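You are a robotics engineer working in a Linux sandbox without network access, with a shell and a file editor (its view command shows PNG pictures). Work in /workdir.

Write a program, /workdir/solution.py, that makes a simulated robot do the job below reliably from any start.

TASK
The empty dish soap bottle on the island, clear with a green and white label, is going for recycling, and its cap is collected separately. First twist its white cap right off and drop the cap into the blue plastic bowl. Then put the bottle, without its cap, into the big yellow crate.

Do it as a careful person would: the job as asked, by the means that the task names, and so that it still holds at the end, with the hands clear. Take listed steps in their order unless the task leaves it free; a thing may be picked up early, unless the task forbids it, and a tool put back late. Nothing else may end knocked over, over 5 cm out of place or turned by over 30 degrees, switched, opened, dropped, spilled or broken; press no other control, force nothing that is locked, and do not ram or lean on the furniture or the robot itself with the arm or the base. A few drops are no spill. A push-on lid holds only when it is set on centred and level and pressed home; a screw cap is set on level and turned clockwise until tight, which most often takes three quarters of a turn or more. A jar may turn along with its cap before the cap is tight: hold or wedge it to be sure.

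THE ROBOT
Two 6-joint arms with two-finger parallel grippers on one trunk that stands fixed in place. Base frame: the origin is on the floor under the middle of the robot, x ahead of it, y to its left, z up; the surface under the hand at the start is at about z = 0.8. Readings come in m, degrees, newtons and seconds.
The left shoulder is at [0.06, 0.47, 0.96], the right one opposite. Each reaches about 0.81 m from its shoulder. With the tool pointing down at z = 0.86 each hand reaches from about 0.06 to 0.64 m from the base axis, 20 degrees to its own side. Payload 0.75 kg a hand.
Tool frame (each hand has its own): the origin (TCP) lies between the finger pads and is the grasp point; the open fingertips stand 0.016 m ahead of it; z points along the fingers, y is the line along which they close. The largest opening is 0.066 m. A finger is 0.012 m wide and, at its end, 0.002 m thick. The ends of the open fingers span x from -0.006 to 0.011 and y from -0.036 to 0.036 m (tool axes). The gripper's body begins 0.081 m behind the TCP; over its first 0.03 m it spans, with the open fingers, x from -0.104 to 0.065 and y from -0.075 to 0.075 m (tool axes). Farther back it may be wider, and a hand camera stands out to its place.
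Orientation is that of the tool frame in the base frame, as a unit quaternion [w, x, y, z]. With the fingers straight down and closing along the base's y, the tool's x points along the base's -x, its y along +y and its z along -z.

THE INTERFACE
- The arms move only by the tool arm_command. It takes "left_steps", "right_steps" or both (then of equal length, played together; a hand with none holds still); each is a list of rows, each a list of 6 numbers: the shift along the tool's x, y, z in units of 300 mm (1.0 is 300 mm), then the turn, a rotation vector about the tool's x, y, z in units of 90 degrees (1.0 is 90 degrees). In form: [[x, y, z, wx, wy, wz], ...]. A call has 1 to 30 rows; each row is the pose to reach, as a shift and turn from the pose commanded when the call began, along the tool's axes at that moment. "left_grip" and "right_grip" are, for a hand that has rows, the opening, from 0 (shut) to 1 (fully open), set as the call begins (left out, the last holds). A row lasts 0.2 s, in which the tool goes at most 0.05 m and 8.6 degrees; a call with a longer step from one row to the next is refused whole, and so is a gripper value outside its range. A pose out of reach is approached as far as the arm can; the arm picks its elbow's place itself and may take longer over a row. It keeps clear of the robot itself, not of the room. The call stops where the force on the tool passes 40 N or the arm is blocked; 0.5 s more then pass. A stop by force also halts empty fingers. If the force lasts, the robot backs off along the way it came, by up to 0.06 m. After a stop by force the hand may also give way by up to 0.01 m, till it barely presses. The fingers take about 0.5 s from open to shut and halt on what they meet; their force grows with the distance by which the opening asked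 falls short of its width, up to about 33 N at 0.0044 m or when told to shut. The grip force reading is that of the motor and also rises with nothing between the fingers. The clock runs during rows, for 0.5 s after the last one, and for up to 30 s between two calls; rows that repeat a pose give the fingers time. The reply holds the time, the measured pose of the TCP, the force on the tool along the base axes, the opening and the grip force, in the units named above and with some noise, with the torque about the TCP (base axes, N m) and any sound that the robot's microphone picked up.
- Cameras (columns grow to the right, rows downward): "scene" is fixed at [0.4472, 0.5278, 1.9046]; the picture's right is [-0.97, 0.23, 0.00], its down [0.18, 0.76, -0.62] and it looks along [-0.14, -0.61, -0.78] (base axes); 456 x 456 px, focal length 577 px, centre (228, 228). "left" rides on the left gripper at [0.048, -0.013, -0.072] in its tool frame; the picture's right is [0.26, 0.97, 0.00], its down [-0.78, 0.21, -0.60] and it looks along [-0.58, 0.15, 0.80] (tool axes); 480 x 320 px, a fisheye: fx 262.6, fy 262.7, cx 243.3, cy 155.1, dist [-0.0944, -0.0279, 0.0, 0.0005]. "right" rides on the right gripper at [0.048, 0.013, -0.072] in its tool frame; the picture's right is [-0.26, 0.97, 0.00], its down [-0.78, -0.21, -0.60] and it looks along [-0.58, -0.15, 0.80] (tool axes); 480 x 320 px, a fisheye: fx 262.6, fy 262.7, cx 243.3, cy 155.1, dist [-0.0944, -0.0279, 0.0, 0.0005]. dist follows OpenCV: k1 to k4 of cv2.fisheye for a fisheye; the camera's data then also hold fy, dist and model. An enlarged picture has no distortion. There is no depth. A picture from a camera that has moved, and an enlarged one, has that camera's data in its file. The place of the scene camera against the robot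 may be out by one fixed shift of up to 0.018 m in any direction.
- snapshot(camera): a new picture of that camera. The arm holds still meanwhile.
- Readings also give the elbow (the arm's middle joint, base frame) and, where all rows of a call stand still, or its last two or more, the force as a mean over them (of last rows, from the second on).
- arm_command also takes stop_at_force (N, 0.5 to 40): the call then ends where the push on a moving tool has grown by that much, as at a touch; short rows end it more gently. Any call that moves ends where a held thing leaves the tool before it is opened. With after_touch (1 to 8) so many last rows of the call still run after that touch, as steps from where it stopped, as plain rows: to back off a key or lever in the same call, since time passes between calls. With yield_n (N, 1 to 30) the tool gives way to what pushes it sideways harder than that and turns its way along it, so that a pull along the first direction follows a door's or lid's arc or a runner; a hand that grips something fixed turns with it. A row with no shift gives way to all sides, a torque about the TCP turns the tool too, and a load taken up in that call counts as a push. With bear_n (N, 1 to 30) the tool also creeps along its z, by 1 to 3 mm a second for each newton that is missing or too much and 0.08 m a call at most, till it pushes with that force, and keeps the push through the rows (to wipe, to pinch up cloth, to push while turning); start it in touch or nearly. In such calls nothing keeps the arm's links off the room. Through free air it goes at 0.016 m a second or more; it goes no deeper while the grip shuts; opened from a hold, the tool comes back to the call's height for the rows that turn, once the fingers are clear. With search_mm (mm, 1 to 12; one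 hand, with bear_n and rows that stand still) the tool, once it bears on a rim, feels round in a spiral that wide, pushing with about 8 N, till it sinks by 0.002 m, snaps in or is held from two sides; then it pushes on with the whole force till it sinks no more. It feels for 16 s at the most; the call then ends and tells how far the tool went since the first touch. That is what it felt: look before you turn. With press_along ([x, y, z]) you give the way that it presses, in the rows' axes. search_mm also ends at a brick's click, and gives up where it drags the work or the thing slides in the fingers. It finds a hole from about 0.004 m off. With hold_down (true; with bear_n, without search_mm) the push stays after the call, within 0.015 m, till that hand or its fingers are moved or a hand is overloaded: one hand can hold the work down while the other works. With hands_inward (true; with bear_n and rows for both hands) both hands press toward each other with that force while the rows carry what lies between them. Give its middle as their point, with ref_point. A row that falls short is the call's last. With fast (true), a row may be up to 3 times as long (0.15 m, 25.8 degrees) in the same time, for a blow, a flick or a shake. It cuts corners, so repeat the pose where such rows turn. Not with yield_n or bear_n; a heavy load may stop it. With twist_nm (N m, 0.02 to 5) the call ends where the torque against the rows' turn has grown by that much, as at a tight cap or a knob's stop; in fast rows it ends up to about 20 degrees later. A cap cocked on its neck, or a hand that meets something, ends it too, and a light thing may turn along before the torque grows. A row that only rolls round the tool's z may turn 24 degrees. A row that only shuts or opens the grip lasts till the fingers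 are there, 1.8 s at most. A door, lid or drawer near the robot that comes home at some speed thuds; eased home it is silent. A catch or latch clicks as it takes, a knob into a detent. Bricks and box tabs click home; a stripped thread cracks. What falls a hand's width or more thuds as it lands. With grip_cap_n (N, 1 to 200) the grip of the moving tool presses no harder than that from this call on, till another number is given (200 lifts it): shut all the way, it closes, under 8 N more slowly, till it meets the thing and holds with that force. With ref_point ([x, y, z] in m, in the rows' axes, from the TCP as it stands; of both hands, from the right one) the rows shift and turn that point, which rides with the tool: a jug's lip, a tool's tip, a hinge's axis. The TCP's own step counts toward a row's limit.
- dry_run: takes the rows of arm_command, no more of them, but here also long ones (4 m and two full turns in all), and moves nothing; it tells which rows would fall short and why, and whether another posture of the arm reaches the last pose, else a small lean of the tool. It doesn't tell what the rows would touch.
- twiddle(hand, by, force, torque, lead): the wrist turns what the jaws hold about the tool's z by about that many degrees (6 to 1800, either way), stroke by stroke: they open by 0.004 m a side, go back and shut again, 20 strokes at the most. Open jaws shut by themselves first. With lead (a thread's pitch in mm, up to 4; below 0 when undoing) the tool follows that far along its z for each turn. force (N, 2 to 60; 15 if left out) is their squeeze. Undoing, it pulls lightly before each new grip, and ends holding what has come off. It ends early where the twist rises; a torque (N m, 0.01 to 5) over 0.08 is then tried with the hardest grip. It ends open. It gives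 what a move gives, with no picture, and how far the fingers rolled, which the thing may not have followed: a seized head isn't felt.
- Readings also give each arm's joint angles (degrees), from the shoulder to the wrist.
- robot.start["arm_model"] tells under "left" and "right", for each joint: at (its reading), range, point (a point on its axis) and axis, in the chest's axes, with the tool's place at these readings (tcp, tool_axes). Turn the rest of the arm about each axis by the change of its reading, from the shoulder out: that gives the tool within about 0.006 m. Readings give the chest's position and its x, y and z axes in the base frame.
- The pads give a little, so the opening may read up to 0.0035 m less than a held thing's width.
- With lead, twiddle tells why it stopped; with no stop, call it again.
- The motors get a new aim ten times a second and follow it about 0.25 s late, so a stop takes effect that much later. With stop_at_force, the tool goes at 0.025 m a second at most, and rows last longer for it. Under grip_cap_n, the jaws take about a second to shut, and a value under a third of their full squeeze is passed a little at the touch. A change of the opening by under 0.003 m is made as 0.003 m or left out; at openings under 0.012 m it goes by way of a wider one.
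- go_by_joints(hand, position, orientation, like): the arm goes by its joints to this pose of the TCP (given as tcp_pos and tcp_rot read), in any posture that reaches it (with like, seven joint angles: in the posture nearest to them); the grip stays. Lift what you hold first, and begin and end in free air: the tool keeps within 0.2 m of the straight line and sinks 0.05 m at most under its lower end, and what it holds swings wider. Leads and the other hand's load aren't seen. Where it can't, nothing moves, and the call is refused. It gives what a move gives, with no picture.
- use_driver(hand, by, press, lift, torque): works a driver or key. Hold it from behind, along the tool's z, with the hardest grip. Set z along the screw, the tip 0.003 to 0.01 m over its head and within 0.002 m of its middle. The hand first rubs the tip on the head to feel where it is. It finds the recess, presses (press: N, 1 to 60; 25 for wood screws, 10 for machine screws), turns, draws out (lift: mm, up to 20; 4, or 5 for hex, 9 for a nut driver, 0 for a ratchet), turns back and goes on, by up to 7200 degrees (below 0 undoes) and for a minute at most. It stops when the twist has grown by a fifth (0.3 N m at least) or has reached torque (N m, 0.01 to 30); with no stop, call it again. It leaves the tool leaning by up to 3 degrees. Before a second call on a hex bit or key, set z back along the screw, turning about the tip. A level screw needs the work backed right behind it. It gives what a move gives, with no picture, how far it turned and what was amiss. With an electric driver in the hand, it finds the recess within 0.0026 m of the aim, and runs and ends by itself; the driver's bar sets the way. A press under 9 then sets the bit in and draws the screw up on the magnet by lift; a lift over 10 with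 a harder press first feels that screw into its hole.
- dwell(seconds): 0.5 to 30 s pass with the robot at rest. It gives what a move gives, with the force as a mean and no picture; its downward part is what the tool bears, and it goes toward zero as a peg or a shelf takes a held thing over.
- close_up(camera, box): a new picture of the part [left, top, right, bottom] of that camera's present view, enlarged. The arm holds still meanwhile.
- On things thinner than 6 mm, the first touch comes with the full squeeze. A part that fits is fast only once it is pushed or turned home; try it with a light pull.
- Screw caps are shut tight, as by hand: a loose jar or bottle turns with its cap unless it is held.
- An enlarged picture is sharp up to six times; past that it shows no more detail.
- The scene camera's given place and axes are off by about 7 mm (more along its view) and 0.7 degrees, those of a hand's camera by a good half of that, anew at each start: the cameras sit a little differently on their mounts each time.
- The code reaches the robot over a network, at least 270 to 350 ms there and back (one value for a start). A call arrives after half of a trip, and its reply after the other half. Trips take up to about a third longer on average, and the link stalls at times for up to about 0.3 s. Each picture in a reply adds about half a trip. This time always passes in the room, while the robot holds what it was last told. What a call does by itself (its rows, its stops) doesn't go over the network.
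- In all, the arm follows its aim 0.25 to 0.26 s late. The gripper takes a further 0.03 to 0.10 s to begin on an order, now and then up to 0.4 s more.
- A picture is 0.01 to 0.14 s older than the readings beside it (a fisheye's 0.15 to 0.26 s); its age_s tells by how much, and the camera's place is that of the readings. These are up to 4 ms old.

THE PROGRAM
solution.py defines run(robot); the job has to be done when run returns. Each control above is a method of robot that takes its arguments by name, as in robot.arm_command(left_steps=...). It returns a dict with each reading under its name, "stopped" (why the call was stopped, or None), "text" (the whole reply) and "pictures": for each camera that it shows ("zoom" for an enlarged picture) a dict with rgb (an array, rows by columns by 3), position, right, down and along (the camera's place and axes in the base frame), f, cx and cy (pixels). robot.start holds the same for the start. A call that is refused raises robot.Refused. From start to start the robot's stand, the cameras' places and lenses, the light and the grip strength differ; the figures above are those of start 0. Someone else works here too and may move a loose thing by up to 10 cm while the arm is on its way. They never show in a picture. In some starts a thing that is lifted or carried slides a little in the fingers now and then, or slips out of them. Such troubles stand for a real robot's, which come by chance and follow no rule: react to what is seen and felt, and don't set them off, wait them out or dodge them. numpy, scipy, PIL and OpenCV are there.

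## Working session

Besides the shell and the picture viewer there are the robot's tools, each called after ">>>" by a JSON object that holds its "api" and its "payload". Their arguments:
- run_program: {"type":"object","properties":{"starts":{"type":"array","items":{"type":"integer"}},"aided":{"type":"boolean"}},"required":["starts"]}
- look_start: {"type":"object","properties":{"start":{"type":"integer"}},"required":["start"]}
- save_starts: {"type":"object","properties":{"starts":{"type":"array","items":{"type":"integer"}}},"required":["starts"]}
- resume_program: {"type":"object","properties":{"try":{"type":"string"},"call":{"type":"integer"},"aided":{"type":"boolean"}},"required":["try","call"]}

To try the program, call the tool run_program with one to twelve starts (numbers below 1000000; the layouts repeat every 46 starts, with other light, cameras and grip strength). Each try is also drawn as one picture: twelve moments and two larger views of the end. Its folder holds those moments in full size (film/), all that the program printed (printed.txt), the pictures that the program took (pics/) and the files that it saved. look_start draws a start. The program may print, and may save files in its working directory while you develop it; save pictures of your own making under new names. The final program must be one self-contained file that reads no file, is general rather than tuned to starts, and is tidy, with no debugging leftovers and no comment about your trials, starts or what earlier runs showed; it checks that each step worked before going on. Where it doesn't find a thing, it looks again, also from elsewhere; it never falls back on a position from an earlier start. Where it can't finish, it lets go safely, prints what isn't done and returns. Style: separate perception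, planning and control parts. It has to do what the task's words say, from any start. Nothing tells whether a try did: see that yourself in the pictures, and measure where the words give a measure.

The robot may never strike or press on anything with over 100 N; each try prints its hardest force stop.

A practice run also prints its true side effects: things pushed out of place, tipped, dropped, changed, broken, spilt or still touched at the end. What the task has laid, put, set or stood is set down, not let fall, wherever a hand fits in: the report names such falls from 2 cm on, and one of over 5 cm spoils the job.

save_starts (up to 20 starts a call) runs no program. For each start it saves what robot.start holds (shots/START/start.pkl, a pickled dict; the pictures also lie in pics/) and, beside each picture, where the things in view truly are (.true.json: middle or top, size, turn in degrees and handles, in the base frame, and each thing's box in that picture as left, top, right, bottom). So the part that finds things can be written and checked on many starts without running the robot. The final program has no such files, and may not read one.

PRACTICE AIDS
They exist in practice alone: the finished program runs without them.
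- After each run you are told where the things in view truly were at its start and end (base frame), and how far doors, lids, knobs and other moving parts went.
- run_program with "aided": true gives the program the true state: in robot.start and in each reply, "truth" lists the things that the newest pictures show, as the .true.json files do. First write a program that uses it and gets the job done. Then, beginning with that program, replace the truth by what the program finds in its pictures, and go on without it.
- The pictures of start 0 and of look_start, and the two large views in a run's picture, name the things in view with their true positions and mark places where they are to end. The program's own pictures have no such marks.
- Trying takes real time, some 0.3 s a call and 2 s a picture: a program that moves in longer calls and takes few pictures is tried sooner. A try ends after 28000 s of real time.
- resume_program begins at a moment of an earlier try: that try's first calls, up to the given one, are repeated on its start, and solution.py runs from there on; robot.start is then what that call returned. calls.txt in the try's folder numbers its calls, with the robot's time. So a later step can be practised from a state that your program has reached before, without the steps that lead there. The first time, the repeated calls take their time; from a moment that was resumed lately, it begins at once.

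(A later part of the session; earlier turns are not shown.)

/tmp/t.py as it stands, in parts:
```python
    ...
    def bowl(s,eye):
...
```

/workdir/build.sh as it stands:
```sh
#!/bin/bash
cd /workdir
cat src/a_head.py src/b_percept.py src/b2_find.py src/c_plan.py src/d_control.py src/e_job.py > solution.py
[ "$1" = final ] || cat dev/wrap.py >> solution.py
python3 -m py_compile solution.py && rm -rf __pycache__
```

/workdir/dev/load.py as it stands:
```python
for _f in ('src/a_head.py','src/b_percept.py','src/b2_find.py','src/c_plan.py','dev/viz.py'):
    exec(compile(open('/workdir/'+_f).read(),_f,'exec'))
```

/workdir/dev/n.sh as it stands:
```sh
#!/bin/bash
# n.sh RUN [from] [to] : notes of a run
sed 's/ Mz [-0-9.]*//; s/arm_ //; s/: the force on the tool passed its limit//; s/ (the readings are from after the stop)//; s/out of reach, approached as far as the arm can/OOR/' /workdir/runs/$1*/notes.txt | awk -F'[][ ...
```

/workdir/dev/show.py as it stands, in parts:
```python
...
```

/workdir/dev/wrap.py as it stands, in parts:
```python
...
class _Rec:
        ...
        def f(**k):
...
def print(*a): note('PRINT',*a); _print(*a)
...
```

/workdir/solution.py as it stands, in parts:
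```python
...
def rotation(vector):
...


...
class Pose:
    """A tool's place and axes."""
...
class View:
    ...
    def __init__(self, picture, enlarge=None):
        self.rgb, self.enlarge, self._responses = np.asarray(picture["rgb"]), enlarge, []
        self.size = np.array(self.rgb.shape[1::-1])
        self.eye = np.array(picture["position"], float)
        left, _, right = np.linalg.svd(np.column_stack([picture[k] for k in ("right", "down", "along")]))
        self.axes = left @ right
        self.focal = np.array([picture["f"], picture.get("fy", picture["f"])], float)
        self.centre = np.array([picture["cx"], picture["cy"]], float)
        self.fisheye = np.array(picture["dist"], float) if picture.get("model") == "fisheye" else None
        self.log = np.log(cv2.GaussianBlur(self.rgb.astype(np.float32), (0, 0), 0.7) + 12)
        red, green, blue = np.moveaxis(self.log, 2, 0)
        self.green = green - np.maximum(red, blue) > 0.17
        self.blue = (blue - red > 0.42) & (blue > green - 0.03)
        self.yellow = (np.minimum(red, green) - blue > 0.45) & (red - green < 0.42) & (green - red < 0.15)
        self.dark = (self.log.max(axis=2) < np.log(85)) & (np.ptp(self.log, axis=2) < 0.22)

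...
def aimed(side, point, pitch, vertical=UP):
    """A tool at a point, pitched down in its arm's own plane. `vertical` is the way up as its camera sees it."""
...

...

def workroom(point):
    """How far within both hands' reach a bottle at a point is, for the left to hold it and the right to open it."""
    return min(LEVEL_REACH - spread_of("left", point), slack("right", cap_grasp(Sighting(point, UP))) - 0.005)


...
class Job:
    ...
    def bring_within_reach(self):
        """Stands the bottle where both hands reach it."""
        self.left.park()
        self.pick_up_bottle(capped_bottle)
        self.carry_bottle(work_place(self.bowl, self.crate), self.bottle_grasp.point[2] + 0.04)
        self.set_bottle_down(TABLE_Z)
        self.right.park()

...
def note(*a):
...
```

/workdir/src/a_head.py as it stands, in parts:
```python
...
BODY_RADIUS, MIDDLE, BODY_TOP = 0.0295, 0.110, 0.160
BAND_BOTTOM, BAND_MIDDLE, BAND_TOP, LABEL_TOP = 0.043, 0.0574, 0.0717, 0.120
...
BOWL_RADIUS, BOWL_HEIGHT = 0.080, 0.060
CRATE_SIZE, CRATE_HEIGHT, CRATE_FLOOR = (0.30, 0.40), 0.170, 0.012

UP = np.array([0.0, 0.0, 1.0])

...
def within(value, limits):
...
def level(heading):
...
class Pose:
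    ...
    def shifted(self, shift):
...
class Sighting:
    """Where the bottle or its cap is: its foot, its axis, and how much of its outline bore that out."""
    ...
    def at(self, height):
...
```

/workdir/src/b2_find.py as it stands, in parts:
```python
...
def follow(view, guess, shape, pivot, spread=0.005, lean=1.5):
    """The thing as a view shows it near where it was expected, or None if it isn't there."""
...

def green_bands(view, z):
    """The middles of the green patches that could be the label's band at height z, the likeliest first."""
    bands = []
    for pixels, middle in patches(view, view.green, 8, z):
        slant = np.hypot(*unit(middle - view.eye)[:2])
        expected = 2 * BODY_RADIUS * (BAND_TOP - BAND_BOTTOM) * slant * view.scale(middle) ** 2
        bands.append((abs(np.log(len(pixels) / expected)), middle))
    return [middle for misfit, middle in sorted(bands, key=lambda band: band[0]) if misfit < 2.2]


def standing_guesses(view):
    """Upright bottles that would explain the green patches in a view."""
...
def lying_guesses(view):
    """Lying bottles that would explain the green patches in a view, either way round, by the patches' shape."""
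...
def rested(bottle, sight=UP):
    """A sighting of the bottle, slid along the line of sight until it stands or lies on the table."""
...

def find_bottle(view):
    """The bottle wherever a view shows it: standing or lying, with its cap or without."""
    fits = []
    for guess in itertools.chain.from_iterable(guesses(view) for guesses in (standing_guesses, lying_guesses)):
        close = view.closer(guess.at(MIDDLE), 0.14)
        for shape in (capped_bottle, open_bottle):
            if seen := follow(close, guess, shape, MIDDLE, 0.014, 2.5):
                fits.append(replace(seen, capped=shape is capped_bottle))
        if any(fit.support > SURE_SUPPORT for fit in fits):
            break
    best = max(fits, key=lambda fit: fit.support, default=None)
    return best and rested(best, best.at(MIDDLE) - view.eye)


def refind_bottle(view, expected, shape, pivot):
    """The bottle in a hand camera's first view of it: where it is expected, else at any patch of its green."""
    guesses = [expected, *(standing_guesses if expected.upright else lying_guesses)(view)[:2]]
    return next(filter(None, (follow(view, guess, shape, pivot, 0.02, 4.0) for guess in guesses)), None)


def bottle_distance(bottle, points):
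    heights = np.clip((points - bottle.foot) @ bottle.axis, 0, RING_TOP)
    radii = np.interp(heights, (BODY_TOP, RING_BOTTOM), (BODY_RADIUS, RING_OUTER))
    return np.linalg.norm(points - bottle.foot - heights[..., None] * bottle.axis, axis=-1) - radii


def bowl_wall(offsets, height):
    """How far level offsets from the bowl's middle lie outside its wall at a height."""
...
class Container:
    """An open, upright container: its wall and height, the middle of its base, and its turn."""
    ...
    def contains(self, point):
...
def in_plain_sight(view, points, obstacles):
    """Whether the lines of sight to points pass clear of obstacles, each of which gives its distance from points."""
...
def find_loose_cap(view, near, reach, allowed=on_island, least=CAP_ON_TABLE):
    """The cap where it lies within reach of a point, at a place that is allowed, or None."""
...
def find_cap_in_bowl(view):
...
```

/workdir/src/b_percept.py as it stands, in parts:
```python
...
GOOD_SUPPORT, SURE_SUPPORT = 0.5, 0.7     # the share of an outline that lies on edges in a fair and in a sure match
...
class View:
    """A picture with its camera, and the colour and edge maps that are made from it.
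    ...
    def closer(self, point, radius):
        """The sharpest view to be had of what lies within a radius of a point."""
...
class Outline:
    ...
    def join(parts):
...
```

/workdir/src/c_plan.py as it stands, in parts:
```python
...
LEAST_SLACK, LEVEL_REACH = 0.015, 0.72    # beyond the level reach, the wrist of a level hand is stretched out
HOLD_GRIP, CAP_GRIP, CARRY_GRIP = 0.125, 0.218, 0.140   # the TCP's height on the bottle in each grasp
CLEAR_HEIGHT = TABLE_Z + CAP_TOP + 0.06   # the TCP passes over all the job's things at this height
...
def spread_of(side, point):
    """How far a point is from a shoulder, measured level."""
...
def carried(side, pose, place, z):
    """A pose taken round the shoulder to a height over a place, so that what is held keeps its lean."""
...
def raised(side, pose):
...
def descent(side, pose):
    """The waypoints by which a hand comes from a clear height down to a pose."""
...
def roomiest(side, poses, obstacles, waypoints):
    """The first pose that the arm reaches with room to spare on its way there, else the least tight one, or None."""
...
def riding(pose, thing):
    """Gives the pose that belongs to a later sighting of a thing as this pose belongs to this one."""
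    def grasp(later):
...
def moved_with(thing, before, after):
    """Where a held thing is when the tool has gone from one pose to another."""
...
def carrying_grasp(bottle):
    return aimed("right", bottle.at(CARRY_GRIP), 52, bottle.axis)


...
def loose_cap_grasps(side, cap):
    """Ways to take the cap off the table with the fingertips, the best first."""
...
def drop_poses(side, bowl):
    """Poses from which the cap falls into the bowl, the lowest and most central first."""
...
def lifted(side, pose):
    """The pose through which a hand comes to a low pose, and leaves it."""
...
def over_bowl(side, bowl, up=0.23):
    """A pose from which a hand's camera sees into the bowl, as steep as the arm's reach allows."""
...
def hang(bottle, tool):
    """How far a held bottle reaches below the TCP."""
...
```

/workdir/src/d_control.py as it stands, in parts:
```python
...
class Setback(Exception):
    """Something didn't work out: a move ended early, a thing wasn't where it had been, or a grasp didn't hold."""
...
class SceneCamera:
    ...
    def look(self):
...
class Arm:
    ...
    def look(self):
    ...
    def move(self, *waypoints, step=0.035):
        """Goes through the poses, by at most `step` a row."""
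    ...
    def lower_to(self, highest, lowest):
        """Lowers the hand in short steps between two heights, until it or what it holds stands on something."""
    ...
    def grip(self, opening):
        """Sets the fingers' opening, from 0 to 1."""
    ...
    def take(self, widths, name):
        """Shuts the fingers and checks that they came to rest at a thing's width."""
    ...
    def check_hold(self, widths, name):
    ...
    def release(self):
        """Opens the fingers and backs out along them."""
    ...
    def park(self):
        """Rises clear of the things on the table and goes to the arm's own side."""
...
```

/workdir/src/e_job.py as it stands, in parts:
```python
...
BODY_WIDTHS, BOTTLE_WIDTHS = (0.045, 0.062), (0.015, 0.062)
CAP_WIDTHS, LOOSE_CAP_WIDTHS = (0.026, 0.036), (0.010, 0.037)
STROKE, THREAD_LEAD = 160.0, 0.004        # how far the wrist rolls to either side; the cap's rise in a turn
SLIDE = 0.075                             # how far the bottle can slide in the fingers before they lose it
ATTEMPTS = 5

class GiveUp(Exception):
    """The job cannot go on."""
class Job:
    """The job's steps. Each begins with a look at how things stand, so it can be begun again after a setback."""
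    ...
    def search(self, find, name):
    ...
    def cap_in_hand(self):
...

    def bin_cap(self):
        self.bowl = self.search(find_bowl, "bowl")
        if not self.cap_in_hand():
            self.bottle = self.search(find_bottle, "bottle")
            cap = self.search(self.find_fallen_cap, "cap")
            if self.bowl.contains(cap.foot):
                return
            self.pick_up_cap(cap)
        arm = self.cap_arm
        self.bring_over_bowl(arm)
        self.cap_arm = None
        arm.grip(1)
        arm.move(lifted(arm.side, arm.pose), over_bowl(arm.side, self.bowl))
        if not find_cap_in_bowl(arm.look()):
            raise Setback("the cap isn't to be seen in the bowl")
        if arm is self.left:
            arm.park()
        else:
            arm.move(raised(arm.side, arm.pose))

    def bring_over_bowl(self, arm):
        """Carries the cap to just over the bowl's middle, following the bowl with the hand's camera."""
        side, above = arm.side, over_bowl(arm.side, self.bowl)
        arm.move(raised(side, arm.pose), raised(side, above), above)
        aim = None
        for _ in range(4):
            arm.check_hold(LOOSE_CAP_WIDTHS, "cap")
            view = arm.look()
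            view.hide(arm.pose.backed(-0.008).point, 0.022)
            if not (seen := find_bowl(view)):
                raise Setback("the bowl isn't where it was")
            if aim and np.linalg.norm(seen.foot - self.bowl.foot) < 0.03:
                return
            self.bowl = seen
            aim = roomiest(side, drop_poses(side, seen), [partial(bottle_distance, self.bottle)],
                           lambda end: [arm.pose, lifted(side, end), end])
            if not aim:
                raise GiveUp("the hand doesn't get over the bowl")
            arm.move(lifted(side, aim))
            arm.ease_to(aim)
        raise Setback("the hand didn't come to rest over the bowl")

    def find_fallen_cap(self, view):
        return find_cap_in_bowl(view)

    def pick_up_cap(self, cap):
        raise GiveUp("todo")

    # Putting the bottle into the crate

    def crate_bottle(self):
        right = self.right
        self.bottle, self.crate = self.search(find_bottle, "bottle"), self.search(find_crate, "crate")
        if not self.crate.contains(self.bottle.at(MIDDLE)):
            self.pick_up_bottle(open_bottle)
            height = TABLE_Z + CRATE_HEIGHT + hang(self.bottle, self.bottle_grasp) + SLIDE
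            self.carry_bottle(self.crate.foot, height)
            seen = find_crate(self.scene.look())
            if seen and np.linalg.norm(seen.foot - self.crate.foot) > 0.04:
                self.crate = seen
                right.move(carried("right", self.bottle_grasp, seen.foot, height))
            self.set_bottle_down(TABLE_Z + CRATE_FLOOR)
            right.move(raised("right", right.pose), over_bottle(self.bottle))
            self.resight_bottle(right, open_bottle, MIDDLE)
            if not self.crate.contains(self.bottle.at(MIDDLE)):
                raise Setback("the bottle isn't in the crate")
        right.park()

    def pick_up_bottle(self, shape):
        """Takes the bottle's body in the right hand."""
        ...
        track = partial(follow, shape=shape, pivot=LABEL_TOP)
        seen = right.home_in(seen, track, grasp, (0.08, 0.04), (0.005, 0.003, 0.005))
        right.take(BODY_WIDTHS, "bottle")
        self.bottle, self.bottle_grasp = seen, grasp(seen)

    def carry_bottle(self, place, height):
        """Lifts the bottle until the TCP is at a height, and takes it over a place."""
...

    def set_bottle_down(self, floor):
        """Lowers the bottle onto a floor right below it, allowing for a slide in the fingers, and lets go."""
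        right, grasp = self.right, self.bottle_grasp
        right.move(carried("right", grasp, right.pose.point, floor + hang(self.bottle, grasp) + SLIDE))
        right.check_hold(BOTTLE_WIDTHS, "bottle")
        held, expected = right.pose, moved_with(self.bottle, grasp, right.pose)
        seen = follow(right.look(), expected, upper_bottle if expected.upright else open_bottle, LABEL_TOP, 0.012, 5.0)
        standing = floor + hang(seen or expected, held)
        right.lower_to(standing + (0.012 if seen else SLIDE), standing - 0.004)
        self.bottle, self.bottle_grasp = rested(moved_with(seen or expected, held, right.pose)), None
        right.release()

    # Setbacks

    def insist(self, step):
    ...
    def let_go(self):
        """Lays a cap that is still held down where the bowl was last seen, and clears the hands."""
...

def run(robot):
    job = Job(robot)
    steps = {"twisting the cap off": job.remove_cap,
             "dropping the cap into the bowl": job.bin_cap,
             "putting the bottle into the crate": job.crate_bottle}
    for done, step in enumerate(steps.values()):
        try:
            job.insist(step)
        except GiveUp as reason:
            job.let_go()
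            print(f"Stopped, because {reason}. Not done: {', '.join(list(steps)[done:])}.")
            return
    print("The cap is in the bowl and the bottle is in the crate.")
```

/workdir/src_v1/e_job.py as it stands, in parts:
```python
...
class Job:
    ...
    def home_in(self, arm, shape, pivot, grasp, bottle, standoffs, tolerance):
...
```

View /workdir/pics/a.png

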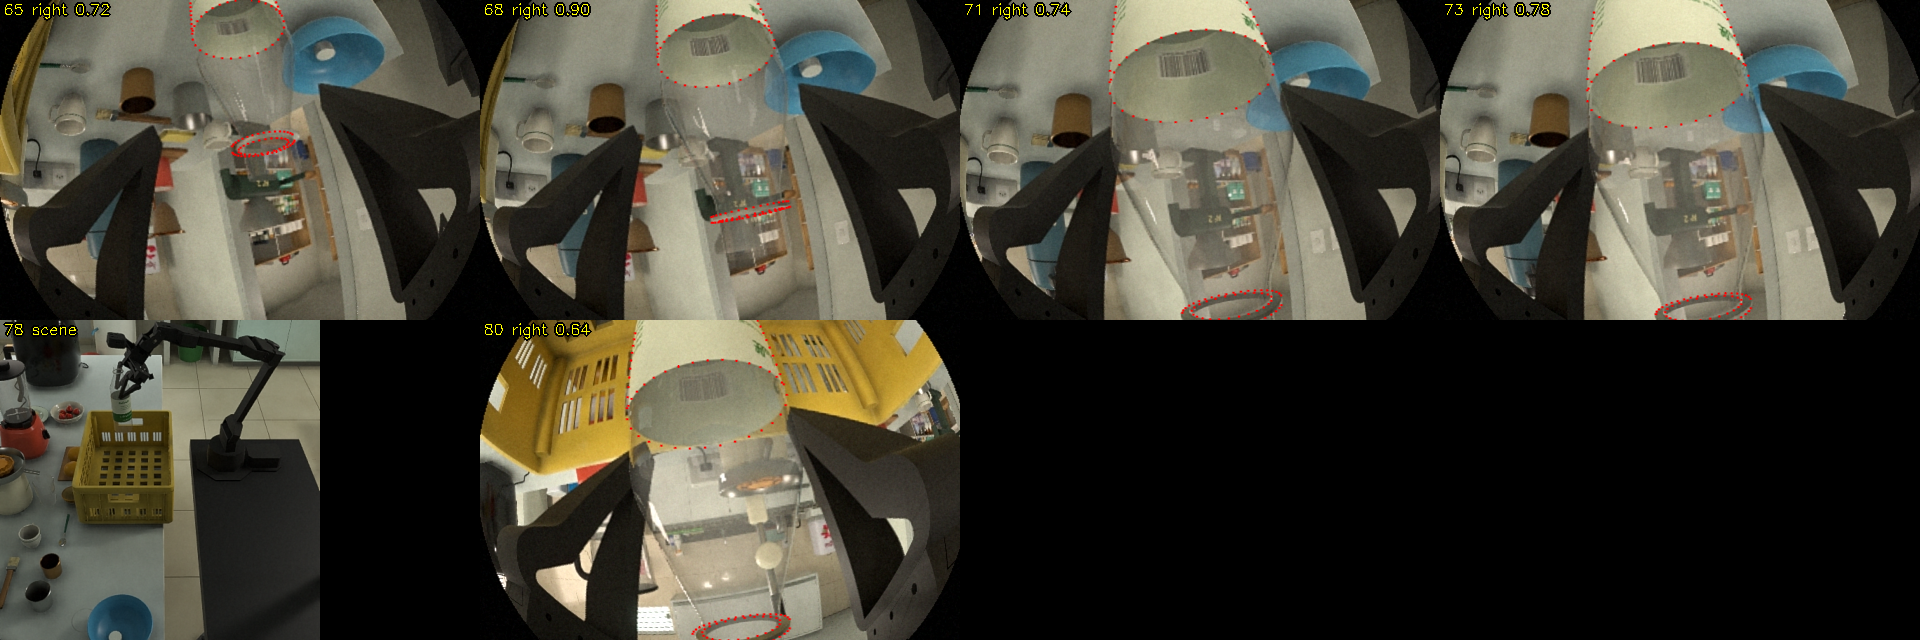

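```bash
cd /workdir && W=150 dev/n.sh 017_start19 58 90 | grep -E "fit|r t" | cut -c1-150 | grep -E "fit" ; W=150 dev/n.sh 017_start21 56 90 | grep fit; python3 dev/show.py 017_start19 63 80 4; cp pics/a.png pics/b.png; python3 dev/show.py 017_start21 62 79 4; python3 -c "
import cv2,numpy as np
a,b=cv2.imread('pics/b.png'),cv2.imread('pics/a.png'); print(a.shape,b.shape)
cv2.imwrite('pics/a.png',np.vstack([a,b]))"
```

```text
[60]    fit capped_bottle at [ 0.3944 -0.0943  0.913 ] moved [-0.7  1.1  3. ] axis [-0.3  0.2] sup 0.70 
[60]    fit open_bottle at [ 0.3944 -0.0945  0.9128] moved [-0.7  0.9  2.8] axis [-0.2  0.1] sup 0.92 
[63]    fit open_bottle at [ 0.3814 -0.101   0.9136] moved [-12.6  -3.5  -6.4] axis [-0.6  0.5] sup 0.84 tool [-11.7   5.6 189.1]
[66]    fit upper_bottle at [ 0.3795 -0.0992  0.9185] moved [-1.8  1.8  4.9] axis [-0.4  0.7] sup 0.80 tool [12.   0.5 92.1]
[69]    fit upper_bottle at [ 0.3795 -0.0991  0.918 ] moved [ 0.   0.1 -0.4] axis [-0.3  0.7] sup 0.84 tool [13.6 -1.1 57. ]
[72]    fit upper_bottle at [ 0.3783 -0.0992  0.9184] moved [-1.2 -0.1  0.4] axis [-0.3  0.7] sup 0.75 tool [14.6  0.4 14.7]
[79]    fit upper_bottle at [ 0.4246 -0.4382  1.016 ] moved [-6.9 -0.1 -0.5] axis [-0.1  0.4] sup 0.53 tool [17.1 -0.1 11.6]
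[88]    fit open_bottle at [ 0.4388 -0.4467  0.9189] moved [11.8 -7.6  8.9] axis [-0.2  0.9] sup 0.77 tool [-31.2  -7.7 199. ]
[58]    fit capped_bottle at [ 0.3599 -0.1087  0.9228] moved [ 4.   3.1 12.8] axis [ 1.7 -0. ] sup 0.64 
[58]    fit open_bottle at [ 0.359  -0.1092  0.922 ] moved [ 3.2  2.6 12. ] axis [ 0.9 -0.5] sup 0.89 
[61]    fit open_bottle at [ 0.371  -0.1112  0.9146] moved [19.8  1.3 -5.4] axis [-1.3  2.7] sup 0.80 tool [-31.4 -11.4 194.9]
[64]    fit upper_bottle at [ 0.3726 -0.1084  0.9129] moved [ 1.6  2.8 -1.7] axis [-2.6  4.2] sup 0.83 tool [ 15.2   0.6 101.7]
[67]    fit upper_bottle at [ 0.371  -0.1071  0.9151] moved [-1.5  1.3  2.1] axis [-3.5  2.9] sup 0.69 tool [ 8.7  3.3 53.9]
[70]    fit upper_bottle at [ 0.371  -0.1059  0.9155] moved [0.  1.2 0.4] axis [-2.5  4.1] sup 0.82 tool [13.   2.3 14.7]
[77]    fit upper_bottle at [ 0.3979 -0.465   1.0088] moved [ 3.2 -2.  -7.5] axis [-2.4  4.9] sup 0.52 tool [13.8 -1.8 21.5]
[86]    fit open_bottle at [ 0.4005 -0.4672  0.9192] moved [-0.7 -2.6  9.2] axis [1.1 2.4] sup 0.80 tool [-17.2  -2.3 197. ]
(640, 1920, 3) (640, 1920, 3)
```

View /workdir/pics/a.png

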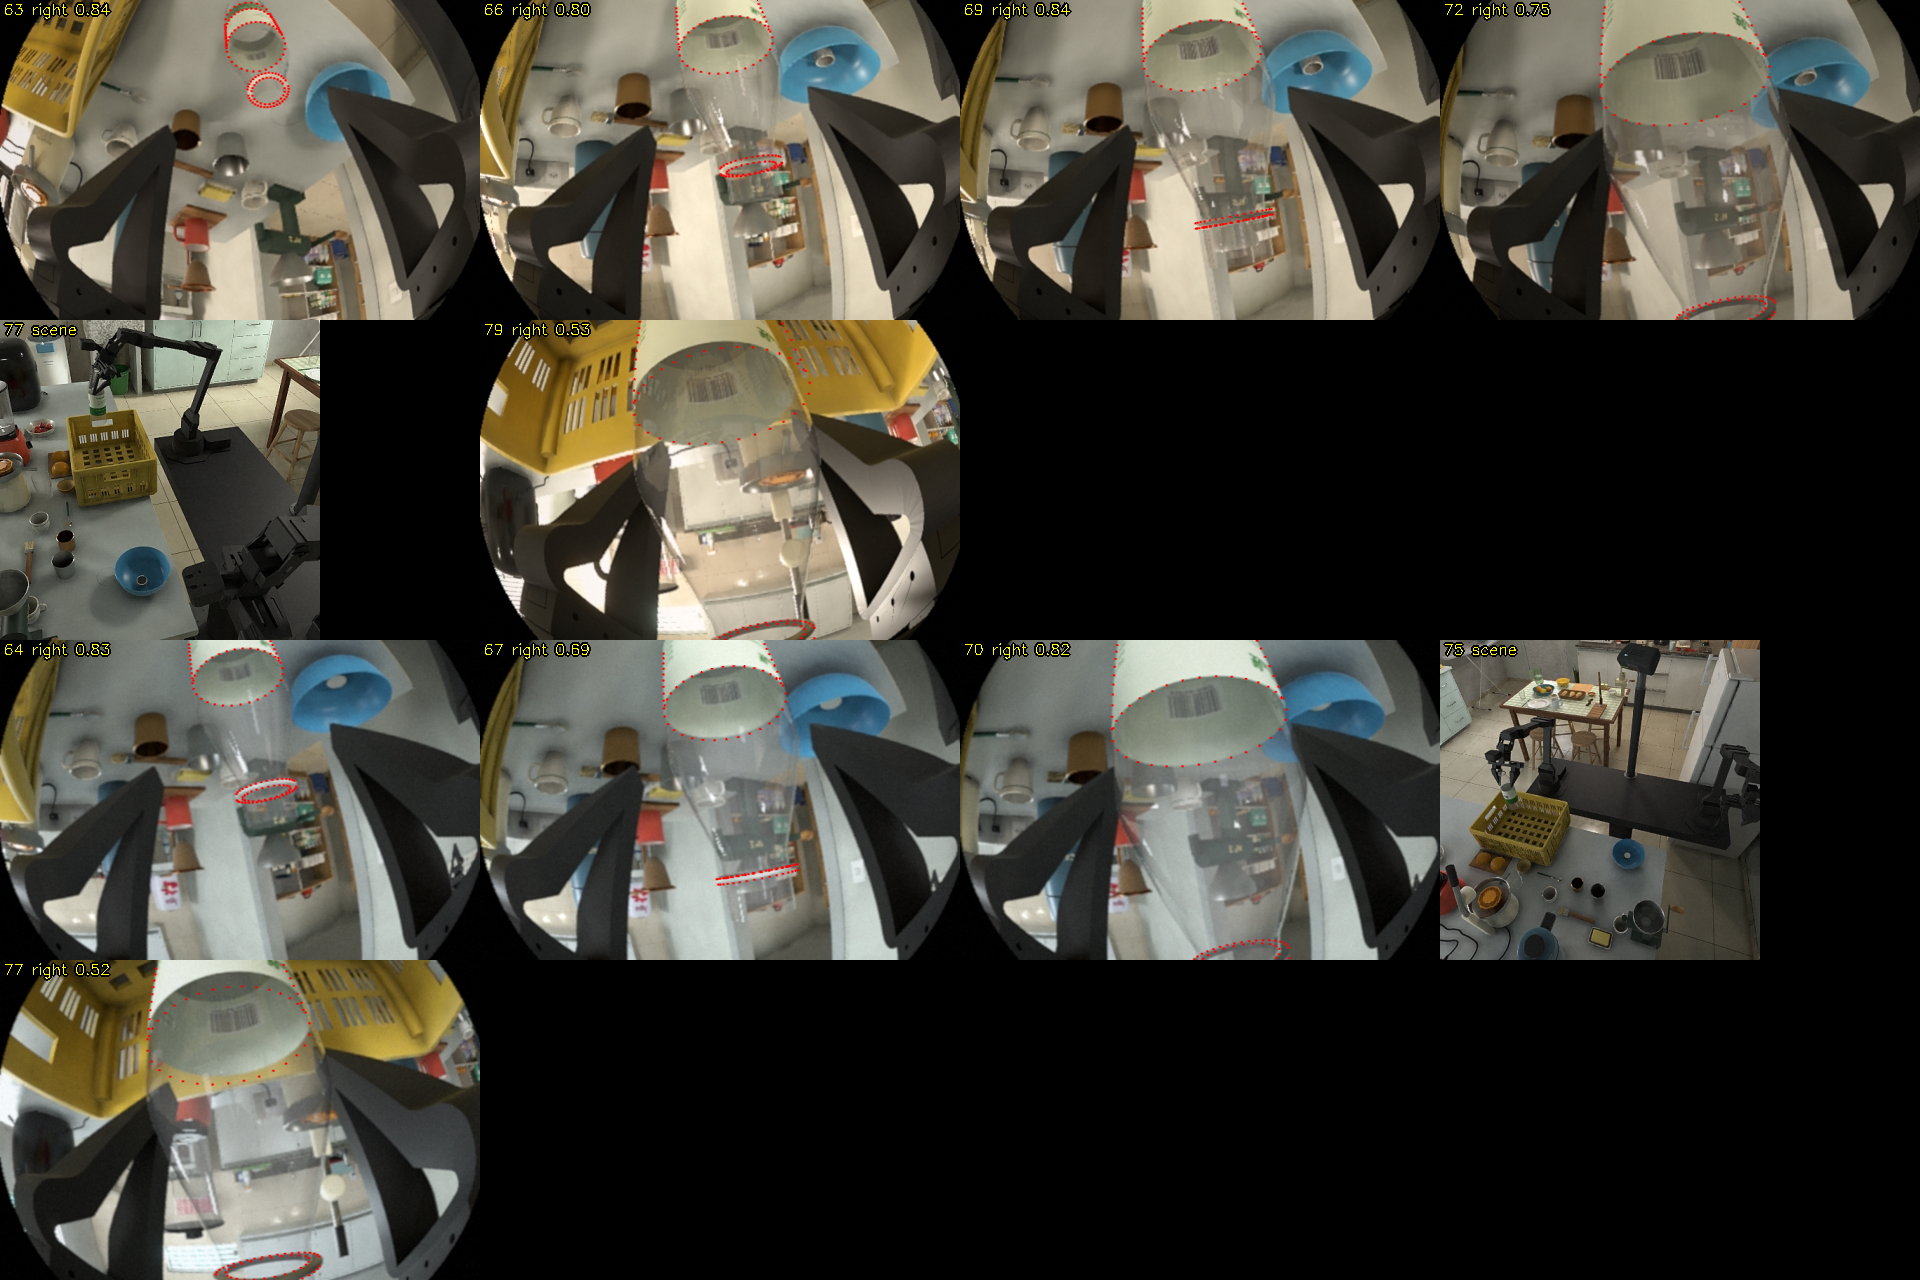

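```bash
cd /workdir && cat dev/ev6.py dev/ev7.py dev/load.py; ls runs | tail -20
```

```text
exec(open('/workdir/dev/load.py').read())
ims=[]
for st in (18,20,22,24,27,29):
    s,L=pickle.load(open(f'runs/016_start{st}/log.pkl','rb')); C=[e for e in L if e[0]!='fit']
    D=[i for i,e in enumerate(C) if e[0]=='dwell']
    E=[e for e in C[D[1]:] if e[2].get('pictures')]
    T=np.array([t['centre'] for t in E[0][2]['truth'] if t['name']=='dish soap bottle'][0])
    P=[list(e[2]['pictures'].values())[0] for e in E]
    z=View(P[1])
    for k,v in [(0,View(P[0],lambda box:z))]+[(k,View(P[k])) for k in (2,3,4)]:
        t=time.time(); out=[]
        c=v.closer(T,.14)
        for nm,G in (('S',standing_guesses(v)),('L',lying_guesses(v))):
            for g in G:
                if np.linalg.norm((g.at(.057)-T)[:2])>.12: continue
                f=Aligner(c,open_bottle,g,MIDDLE if nm=='S' else BAND_TOP,.014,2.5 if nm=='S' else 8).best()
                out.append(f"{nm}{f.support:.2f}"+(f"(h{heading_of(g.axis):.0f}>{heading_of(f.axis):.0f} e{np.linalg.norm(f.at(.107)-T)*1000:.0f})" if nm=='L' else ''))
        print(st,k,*out,f'{time.time()-t:.1f}s')
exec(open('/workdir/dev/load.py').read())
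from functools import partial
for st,T in ((20,[0.43,-0.022,0.816]),(22,[0.588,0.062,0.808]),(29,[0.326,0.022,0.816]),(24,[0.649,0.104,0.816]),(27,[9,9,9]),(18,[9,9,9])):
    s,L=pickle.load(open(f'runs/016_start{st}/log.pkl','rb')); C=[e for e in L if e[0]!='fit']
    D=[i for i,e in enumerate(C) if e[0]=='dwell']
    for i in [i for i in range(D[0],D[0]+10) if C[i][2].get('pictures')][:4]:
        v=View(list(C[i][2]['pictures'].values())[0])
        if i==D[0]+1:
            B=[b for b in standing_guesses(v) if b.foot[0]<.45][0]; W=find_bowl(v); K=find_crate(v); ob=[partial(bottle_distance,B),W.distance,K.distance]
        span=np.linspace(-.3,.3,200); pts=np.stack(np.meshgrid(B.foot[0]+span,B.foot[1]+span,[.812]),axis=-1)[:,:,0]
        c=cap_contrast(v,pts)*on_island(pts); near=np.linalg.norm(pts-T,axis=-1)<.035
        f=c*~near*(pts[...,0]<.56); f2=f*in_plain_sight(v,pts,ob)
        print(st,i,C[i][1]['camera'][0],f'true {(c*near).max():.3f}',f'{(c*near*in_plain_sight(v,pts,ob)).max():.3f}', 'false',f'{f.max():.3f}',f'{f2.max():.3f}',np.round(pts.reshape(-1,3)[f2.argmax()][:2],2))
for _f in ('src/a_head.py','src/b_percept.py','src/b2_find.py','src/c_plan.py','dev/viz.py'):
    exec(compile(open('/workdir/'+_f).read(),_f,'exec'))
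014_start14
014_start15
014_start16
014_start17
014_start5
014_start7
014_start8
014_start9
015_start5
015_start7
015_start9
016_start18
016_start20
016_start22
016_start24
016_start27
016_start29
017_start19
017_start21
017_start9
```

```bash
cd /workdir && cat > dev/sub.py <<'EOF'
def sub(path, old, new):
    s=open(path).read()
    assert s.count(old)==1, (path, old, s.count(old))
    open(path,'w').write(s.replace(old,new))
def between(path, a, b, new):
    s=open(path).read(); i=s.index(a); j=s.index(b,i) if b else len(s)
    open(path,'w').write(s[:i]+new+s[j:])
EOF
python3 - <<'EOF'
exec(open('dev/sub.py').read())
sub('src/b2_find.py','def green_bands(','''def likeliest(sightings):
    """The best supported of some sightings, or None. A sure one ends the search."""
    best = None
    for seen in filter(None, sightings):
        if best is None or seen.support > best.support:
            best = seen
        if best.support > SURE_SUPPORT:
            break
    return best


def green_bands(''')
between('src/b2_find.py','def find_bottle(','def bottle_distance(','''def find_bottle(view):
    """The bottle wherever a view shows it: standing or lying, with its cap or without."""
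    def fit(guess):
        close = view.closer(guess.at(MIDDLE), 0.14)
        pivot, lean = (MIDDLE, 2.5) if guess.upright else (BAND_TOP, 8.0)
        fits = [replace(seen, capped=shape is capped_bottle) for shape in (capped_bottle, open_bottle)
                if (seen := follow(close, guess, shape, pivot, 0.014, lean))]
        return max(fits, key=lambda seen: seen.support, default=None)

    best = likeliest(map(fit, standing_guesses(view) + lying_guesses(view)))
    return best and rested(best, best.at(MIDDLE) - view.eye)


def refind_bottle(view, expected, shape, pivot):
    """The bottle in a hand camera's first view of it: where it is expected, else at any patch of its green."""
    guesses, lean = (standing_guesses, 4.0) if expected.upright else (lying_guesses, 8.0)
    return likeliest(follow(view, guess, shape, pivot, 0.02, lean) for guess in [expected, *guesses(view)[:2]])


def find_held_bottle(view, expected):
    """The bottle in the fingers, through which it may have slid down."""
    guesses = [replace(expected, foot=expected.foot - slide * UP) for slide in np.arange(0, SLIDE, 0.01)]
    shape = upper_bottle if expected.upright else open_bottle
    return likeliest(follow(view, guess, shape, LABEL_TOP, 0.004, 2.0) for guess in guesses)


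''')
sub('src/e_job.py','SLIDE = 0.075                             # how far the bottle can slide in the fingers before they lose it\n','')
sub('src/a_head.py','CRATE_SIZE, CRATE_HEIGHT, CRATE_FLOOR = (0.30, 0.40), 0.170, 0.012\n','CRATE_SIZE, CRATE_HEIGHT, CRATE_FLOOR = (0.30, 0.40), 0.170, 0.012\nSLIDE = 0.075   # how far the carried bottle can slide in the fingers before they lose it\n')
sub('src/e_job.py','follow(right.look(), expected, upper_bottle if expected.upright else open_bottle, LABEL_TOP, 0.012, 5.0)','find_held_bottle(right.look(), expected)')
sub('src/e_job.py','''        seen = right.home_in(seen, track, grasp, (0.08, 0.04), (0.005, 0.003, 0.005))
        right.take(BODY_WIDTHS, "bottle")
        self.bottle, self.bottle_grasp = seen, grasp(seen)
''','''        seen = right.home_in(seen, track, grasp, (0.08, 0.04), (0.005, 0.003, 0.005))
        pose = right.pose
        right.take(BODY_WIDTHS, "bottle")
        self.bottle, self.bottle_grasp = seen, pose
''')
sub('src/c_plan.py','bottle.at(CARRY_GRIP), 52,','bottle.at(CARRY_GRIP), 57,')
sub('src/c_plan.py','0.125, 0.218, 0.140','0.125, 0.218, 0.142')
EOF
cat > dev/ev8.py <<'EOF'
exec(open('/workdir/dev/load.py').read())
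for st in (9,19,21):
    s,L=pickle.load(open(f'runs/017_start{st}/log.pkl','rb'))
    F=[e for e in L if e[0]=='fit' and e[1]['spread']==0.012][0]
    v=View(list(L[F[1]['call'][0]][2]['pictures'].values())[0]); v.eye=F[1]['eye']
    g=Sighting(*F[1]['guess'])
    for up in (0,.013,.027,.045):
        t=time.time(); f=find_held_bottle(v,replace(g,foot=g.foot+up*UP))
        print(st,up,f and (np.round((f.at(.12)-g.at(.12))*1000,1),round(f.support,2)),round(time.time()-t,1))
EOF
python3 dev/ev8.py; cat dev/ev3.py
```

```text
9 0 (array([  4.1,  -2.9, -34.5]), 0.74) 2.1
9 0.013 (array([  4.1,  -2.9, -34.5]), 0.74) 2.4
9 0.027 (array([  4.1,  -2.9, -34.5]), 0.74) 2.5
9 0.045 (array([-1.2,  0.3, -1.3]), 0.69) 2.8
19 0 (array([ -1.3,   0.9, -36. ]), 0.69) 3.2
19 0.013 (array([ -3.4,  -1.8, -35.9]), 0.64) 3.1
19 0.027 (array([-3.2, -2.9, -3.7]), 0.65) 3.0
19 0.045 (array([-3.2, -2.9, -3.7]), 0.65) 2.8
21 0 (array([ -1.2,  -2.4, -42. ]), 0.67) 3.2
21 0.013 (array([ -1.3,  -2.3, -42. ]), 0.72) 2.5
21 0.027 (array([ -2.5,  -1.9, -42.3]), 0.74) 2.9
21 0.045 (array([-1.3, -0.7, -9.2]), 0.62) 3.1
exec(open('/workdir/dev/load.py').read())
from functools import partial
for yb in (-.05,-.1,-.15):
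    B=Sighting(np.array([.37,yb,.8]),UP); W=Container(bowl_wall,BOWL_HEIGHT,np.array([.39,yb+.21,.8])); C=Container(crate_wall,CRATE_HEIGHT,np.array([.40,yb-.35,.8]))
    ob=[partial(bottle_distance,B)]
    for d in ([0,0],[0.02,0.02],[0.02,-0.02],[0.05,0.085],[0.1,0],[-0.04,0.09],[0.07,-0.07]):
        W2=replace(W,foot=W.foot+[*d,0]); t=time.time(); A=over_bowl('right',W2)
        p=roomiest('right',drop_poses('right',W2),ob,lambda e:[A,e])
        print(yb,d,None if p is None else (np.round(p.point-W2.foot,3),round(np.degrees(np.arcsin(-p.axes[2,2]))),float(round(min(clearance('right',q,ob) for q in route('right',A,p,.02)),3))),'look',np.round(A.point-W2.foot,3),round(np.degrees(np.arcsin(-A.axes[2,2]))),round(clearance('right',A,ob),3),round(time.time()-t,2))
```

```bash
cd /workdir && python3 - <<'EOF'
exec(open('dev/sub.py').read())
between('src/b2_find.py','def find_held_bottle(','def bottle_distance(','')
sub('src/a_head.py','SLIDE = 0.075   # how far the carried bottle can slide in the fingers before they lose it\n','')
sub('src/e_job.py','ATTEMPTS = 5','BODY_SLIDE, FULL_SLIDE = 0.032, 0.075     # how far the bottle slides in the fingers to its cone, and to its lip\nATTEMPTS = 5')
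sub('src/e_job.py','self.bottle_grasp) + SLIDE','self.bottle_grasp) + FULL_SLIDE')
between('src/e_job.py','    def set_bottle_down(','    # Setbacks','''    def set_bottle_down(self, floor):
        """Lowers the bottle by feel onto a floor right below it, lets go and backs off."""
        right, grasp = self.right, self.bottle_grasp
        standing = floor + hang(self.bottle, grasp)
        right.move(carried("right", grasp, right.pose.point, standing + FULL_SLIDE))
        right.check_hold(BOTTLE_WIDTHS, "bottle")
        right.lower_to(standing + (BODY_SLIDE if within(right.opening, BODY_WIDTHS) else FULL_SLIDE), standing - 0.004)
        self.bottle, self.bottle_grasp = rested(moved_with(self.bottle, grasp, right.pose)), None
        right.release()

''')
between('src/e_job.py','    def bin_cap(','    def bring_over_bowl(','''    def bin_cap(self):
        self.bowl = self.search(find_bowl, "bowl")
        if not self.cap_in_hand():
            self.bottle = self.search(find_bottle, "bottle")
            cap = self.search(self.find_fallen_cap, "cap")
            if self.bowl.contains(cap.foot):
                return
            self.pick_up_cap(cap)
        arm = self.cap_arm
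        self.bring_over_bowl(arm)
        self.cap_arm = None
        arm.grip(1)
        arm.move(lifted(arm.side, arm.pose), over_bowl(arm.side, self.bowl))
        if not find_cap_in_bowl(arm.look()):
            raise Setback("the cap isn't to be seen in the bowl")
        if arm is self.left:
            arm.park()
        else:
            arm.move(raised(arm.side, arm.pose))

''')
between('src/e_job.py','    def find_fallen_cap(','    # Putting the bottle','''    def obstacles(self):
        return [self.bowl.distance, self.crate.distance, partial(bottle_distance, self.bottle)]

    def find_fallen_cap(self, view):
        """The cap in the bowl, or else on the free strip of the table along which the job's things stand."""
        def allowed(points):
            on_strip = np.abs(points[..., 0] - self.crate.foot[0]) < CRATE_SIZE[0] / 2
            return on_strip & in_plain_sight(view, points, self.obstacles())

        return find_cap_in_bowl(view) or find_loose_cap(view, self.bottle.foot, 0.4, allowed)

    def pick_up_cap(self, cap):
        """Takes the cap off the table with the nearer hand that has room for it."""
        def track(view, last):
            return find_loose_cap(view, last.foot, 0.05)

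        for arm in sorted((self.left, self.right), key=lambda arm: spread_of(arm.side, cap.foot)):
            if pose := roomiest(arm.side, loose_cap_grasps(arm.side, cap), self.obstacles(), partial(descent, arm.side)):
                break
        else:
            raise GiveUp("neither hand gets at the cap")
        (self.left if arm is self.right else self.right).park()
        arm.move(raised(arm.side, arm.pose), descent(arm.side, pose)[0])
        arm.home_in(cap, track, riding(pose.shifted(0.025 * UP), cap), (0.075, 0.03), (0.005, 0.008, 0.01))
        arm.lower_to(pose.point[2] + 0.012, pose.point[2] - 0.002)
        arm.take(LOOSE_CAP_WIDTHS, "cap")
        self.cap_arm = arm
        arm.move(lifted(arm.side, arm.pose), step=0.015)

''')
between('src/e_job.py','def run(robot)',None,'''def run(robot):
    job = Job(robot)
    steps = {"twisting the cap off": job.remove_cap,
             "dropping the cap into the bowl": job.bin_cap,
             "putting the bottle into the crate": job.crate_bottle}
    undone = list(steps)
    for name, step in steps.items():
        try:
            job.insist(step)
            undone.remove(name)
        except GiveUp as reason:
            print(f"Gave up {name}, because {reason}.")
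            job.let_go()
            if step == job.remove_cap:
                break
    print(f"Not done: {', '.join(undone)}." if undone else "The cap is in the bowl and the bottle is in the crate.")
''')
EOF
cat > dev/ev3.py <<'EOF'
exec(open('/workdir/dev/load.py').read())
for yb in (-.05,-.1,-.15):
    B=Sighting(np.array([.37,yb,.8]),UP); W=Container(bowl_wall,BOWL_HEIGHT,np.array([.39,yb+.21,.8]))
    ob=[partial(bottle_distance,B)]; out=[]
    for d in [[0,0]]+[list(r*level(a)[:2]) for r in (.05,.1) for a in range(0,360,45)]:
        W2=replace(W,foot=W.foot+[*d,0]); A=over_bowl('right',W2)
        p=roomiest('right',drop_poses('right',W2),ob,lambda e:[A,lifted('right',e),e])
        out.append(f"{np.round(d,2).tolist()}:"+('NONE' if p is None else f"{p.point[2]-.8:.2f}/{np.degrees(np.arcsin(-p.axes[2,2])):.0f}"))
    print(yb,*out)
EOF
python3 dev/ev3.py
```

```text
-0.05 [0, 0]:0.08/55 [0.05, 0.0]:0.08/55 [0.04, 0.04]:0.08/35 [0.0, 0.05]:0.08/40 [-0.04, 0.04]:0.08/50 [-0.05, 0.0]:0.08/60 [-0.04, -0.04]:0.11/65 [-0.0, -0.05]:0.14/65 [0.04, -0.04]:0.08/55 [0.1, 0.0]:0.14/40 [0.07, 0.07]:0.14/25 [0.0, 0.1]:0.08/30 [-0.07, 0.07]:0.08/40 [-0.1, 0.0]:0.08/65 [-0.07, -0.07]:0.14/70 [-0.0, -0.1]:0.18/70 [0.07, -0.07]:0.11/60
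-0.1 [0, 0]:0.08/65 [0.05, 0.0]:0.08/60 [0.04, 0.04]:0.08/50 [0.0, 0.05]:0.08/55 [-0.04, 0.04]:0.08/60 [-0.05, 0.0]:0.08/70 [-0.04, -0.04]:0.08/70 [-0.0, -0.05]:0.11/70 [0.04, -0.04]:0.08/70 [0.1, 0.0]:0.08/60 [0.07, 0.07]:0.08/35 [0.0, 0.1]:0.08/40 [-0.07, 0.07]:0.08/55 [-0.1, 0.0]:0.08/70 [-0.07, -0.07]:0.11/70 [-0.0, -0.1]:0.18/70 [0.07, -0.07]:0.08/70
-0.15 [0, 0]:0.08/70 [0.05, 0.0]:0.08/70 [0.04, 0.04]:0.08/65 [0.0, 0.05]:0.08/65 [-0.04, 0.04]:0.08/70 [-0.05, 0.0]:0.08/70 [-0.04, -0.04]:0.08/70 [-0.0, -0.05]:0.11/70 [0.04, -0.04]:0.08/70 [0.1, 0.0]:0.08/60 [0.07, 0.07]:0.08/50 [0.0, 0.1]:0.08/55 [-0.07, 0.07]:0.08/70 [-0.1, 0.0]:0.08/70 [-0.07, -0.07]:0.08/65 [-0.0, -0.1]:0.18/70 [0.07, -0.07]:0.08/70
```

```bash
cd /workdir && cat > dev/inject.py <<'EOF'
# inject.py START:MODE ... : dev build with troubles put in on purpose
import sys,pickle,subprocess
subprocess.run('./build.sh',shell=True,check=True)
M={}
for a in sys.argv[1:]:
    st,m=a.split(':'); p=pickle.load(open(f'shots/{st}/start.pkl','rb'))['pictures']['scene']
    M[tuple(round(float(x),3) for x in p['position'])]=m
open('solution.py','a').write(f'\n_MODES={M!r}\n'+open('dev/x_inject.py').read())
EOF
cat > dev/x_inject.py <<'EOF'
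def _once(obj,name,wrapper,nth=1):
    f=getattr(obj,name) if not isinstance(obj,dict) else obj[name]; n=[0]
    def g(*a,**k):
        n[0]+=1
        return wrapper(f,*a,**k) if n[0]==nth else f(*a,**k)
    setattr(obj,name,g) if not isinstance(obj,dict) else obj.__setitem__(name,g)
def _slip(arm):
    note('INJECTED slip'); arm.grip(1); arm.grip(0)
_run0=_run
def _run(robot):
    key=tuple(round(float(x),3) for x in robot.start['pictures']['scene']['position'])
    G=globals()
    for mode in _MODES.get(key,'').split('+'):
        m,*v=mode.split(','); v=[float(x) for x in v]
        if m=='bslip':      # lift by v0, shift y by v1, tilt by v2, drop
            def w(f,self,place,height,v=v):
                R=self.right; R.move(R.pose.shifted(0.04*UP),step=0.01)
                p=carried('right',self.bottle_grasp,R.pose.point+[0,v[1],0],self.bottle_grasp.point[2]+v[0])
                R.move(Pose(p.point,rotation(v[2]*level(v[3] if len(v)>3 else 0))@p.axes)); _slip(R)
                return f(self,place,height)
            _once(Job,'carry_bottle',w)
        if m=='cslip':      # drop the cap from low over the table at an offset from the bottle
            def w(f,self,arm,v=v):
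                p=aimed('right',self.bottle.foot+[v[0],v[1],v[2]],v[3])
                arm.move(raised('right',arm.pose),raised('right',p),p); note('INJECTED slip'); arm.grip(1); arm.move(raised('right',p)); arm.grip(0)
                return f(self,arm)
            _once(Job,'bring_over_bowl',w)
        if m in ('bottle','bowl','crate'):   # the nth scene sighting is out by v
            def w(f,view,v=v):
                r=f(view); note('INJECTED shift'); return r and replace(r,foot=r.foot+[v[1],v[2],0])
            _once(G,'find_'+m,w,int(v[0]))
        if m=='reach':
            _once(G,'workroom',lambda f,p:-1)
        if m=='blind':      # the scene camera finds nothing of a kind in its first n looks
            f0=G['find_'+['bottle','bowl','crate'][int(v[0])]]; n=[0]
            def g(view,f0=f0,n=n,v=v):
                n[0]+=1
                return None if n[0]<=v[1] else f0(view)
            G['find_'+['bottle','bowl','crate'][int(v[0])]]=g
    _run0(robot)
EOF
python3 dev/inject.py 9:bslip,0.06,-0.03,35,0 19:cslip,0.05,0.08,0.06,75 21:reach 23:bottle,1,0.06,0.08+bowl,2,0.0,-0.1+crate,2,0.05,0.08 && tail -5 solution.py | head -2
```

```text
            def g(view,f0=f0,n=n,v=v):
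                n[0]+=1
```

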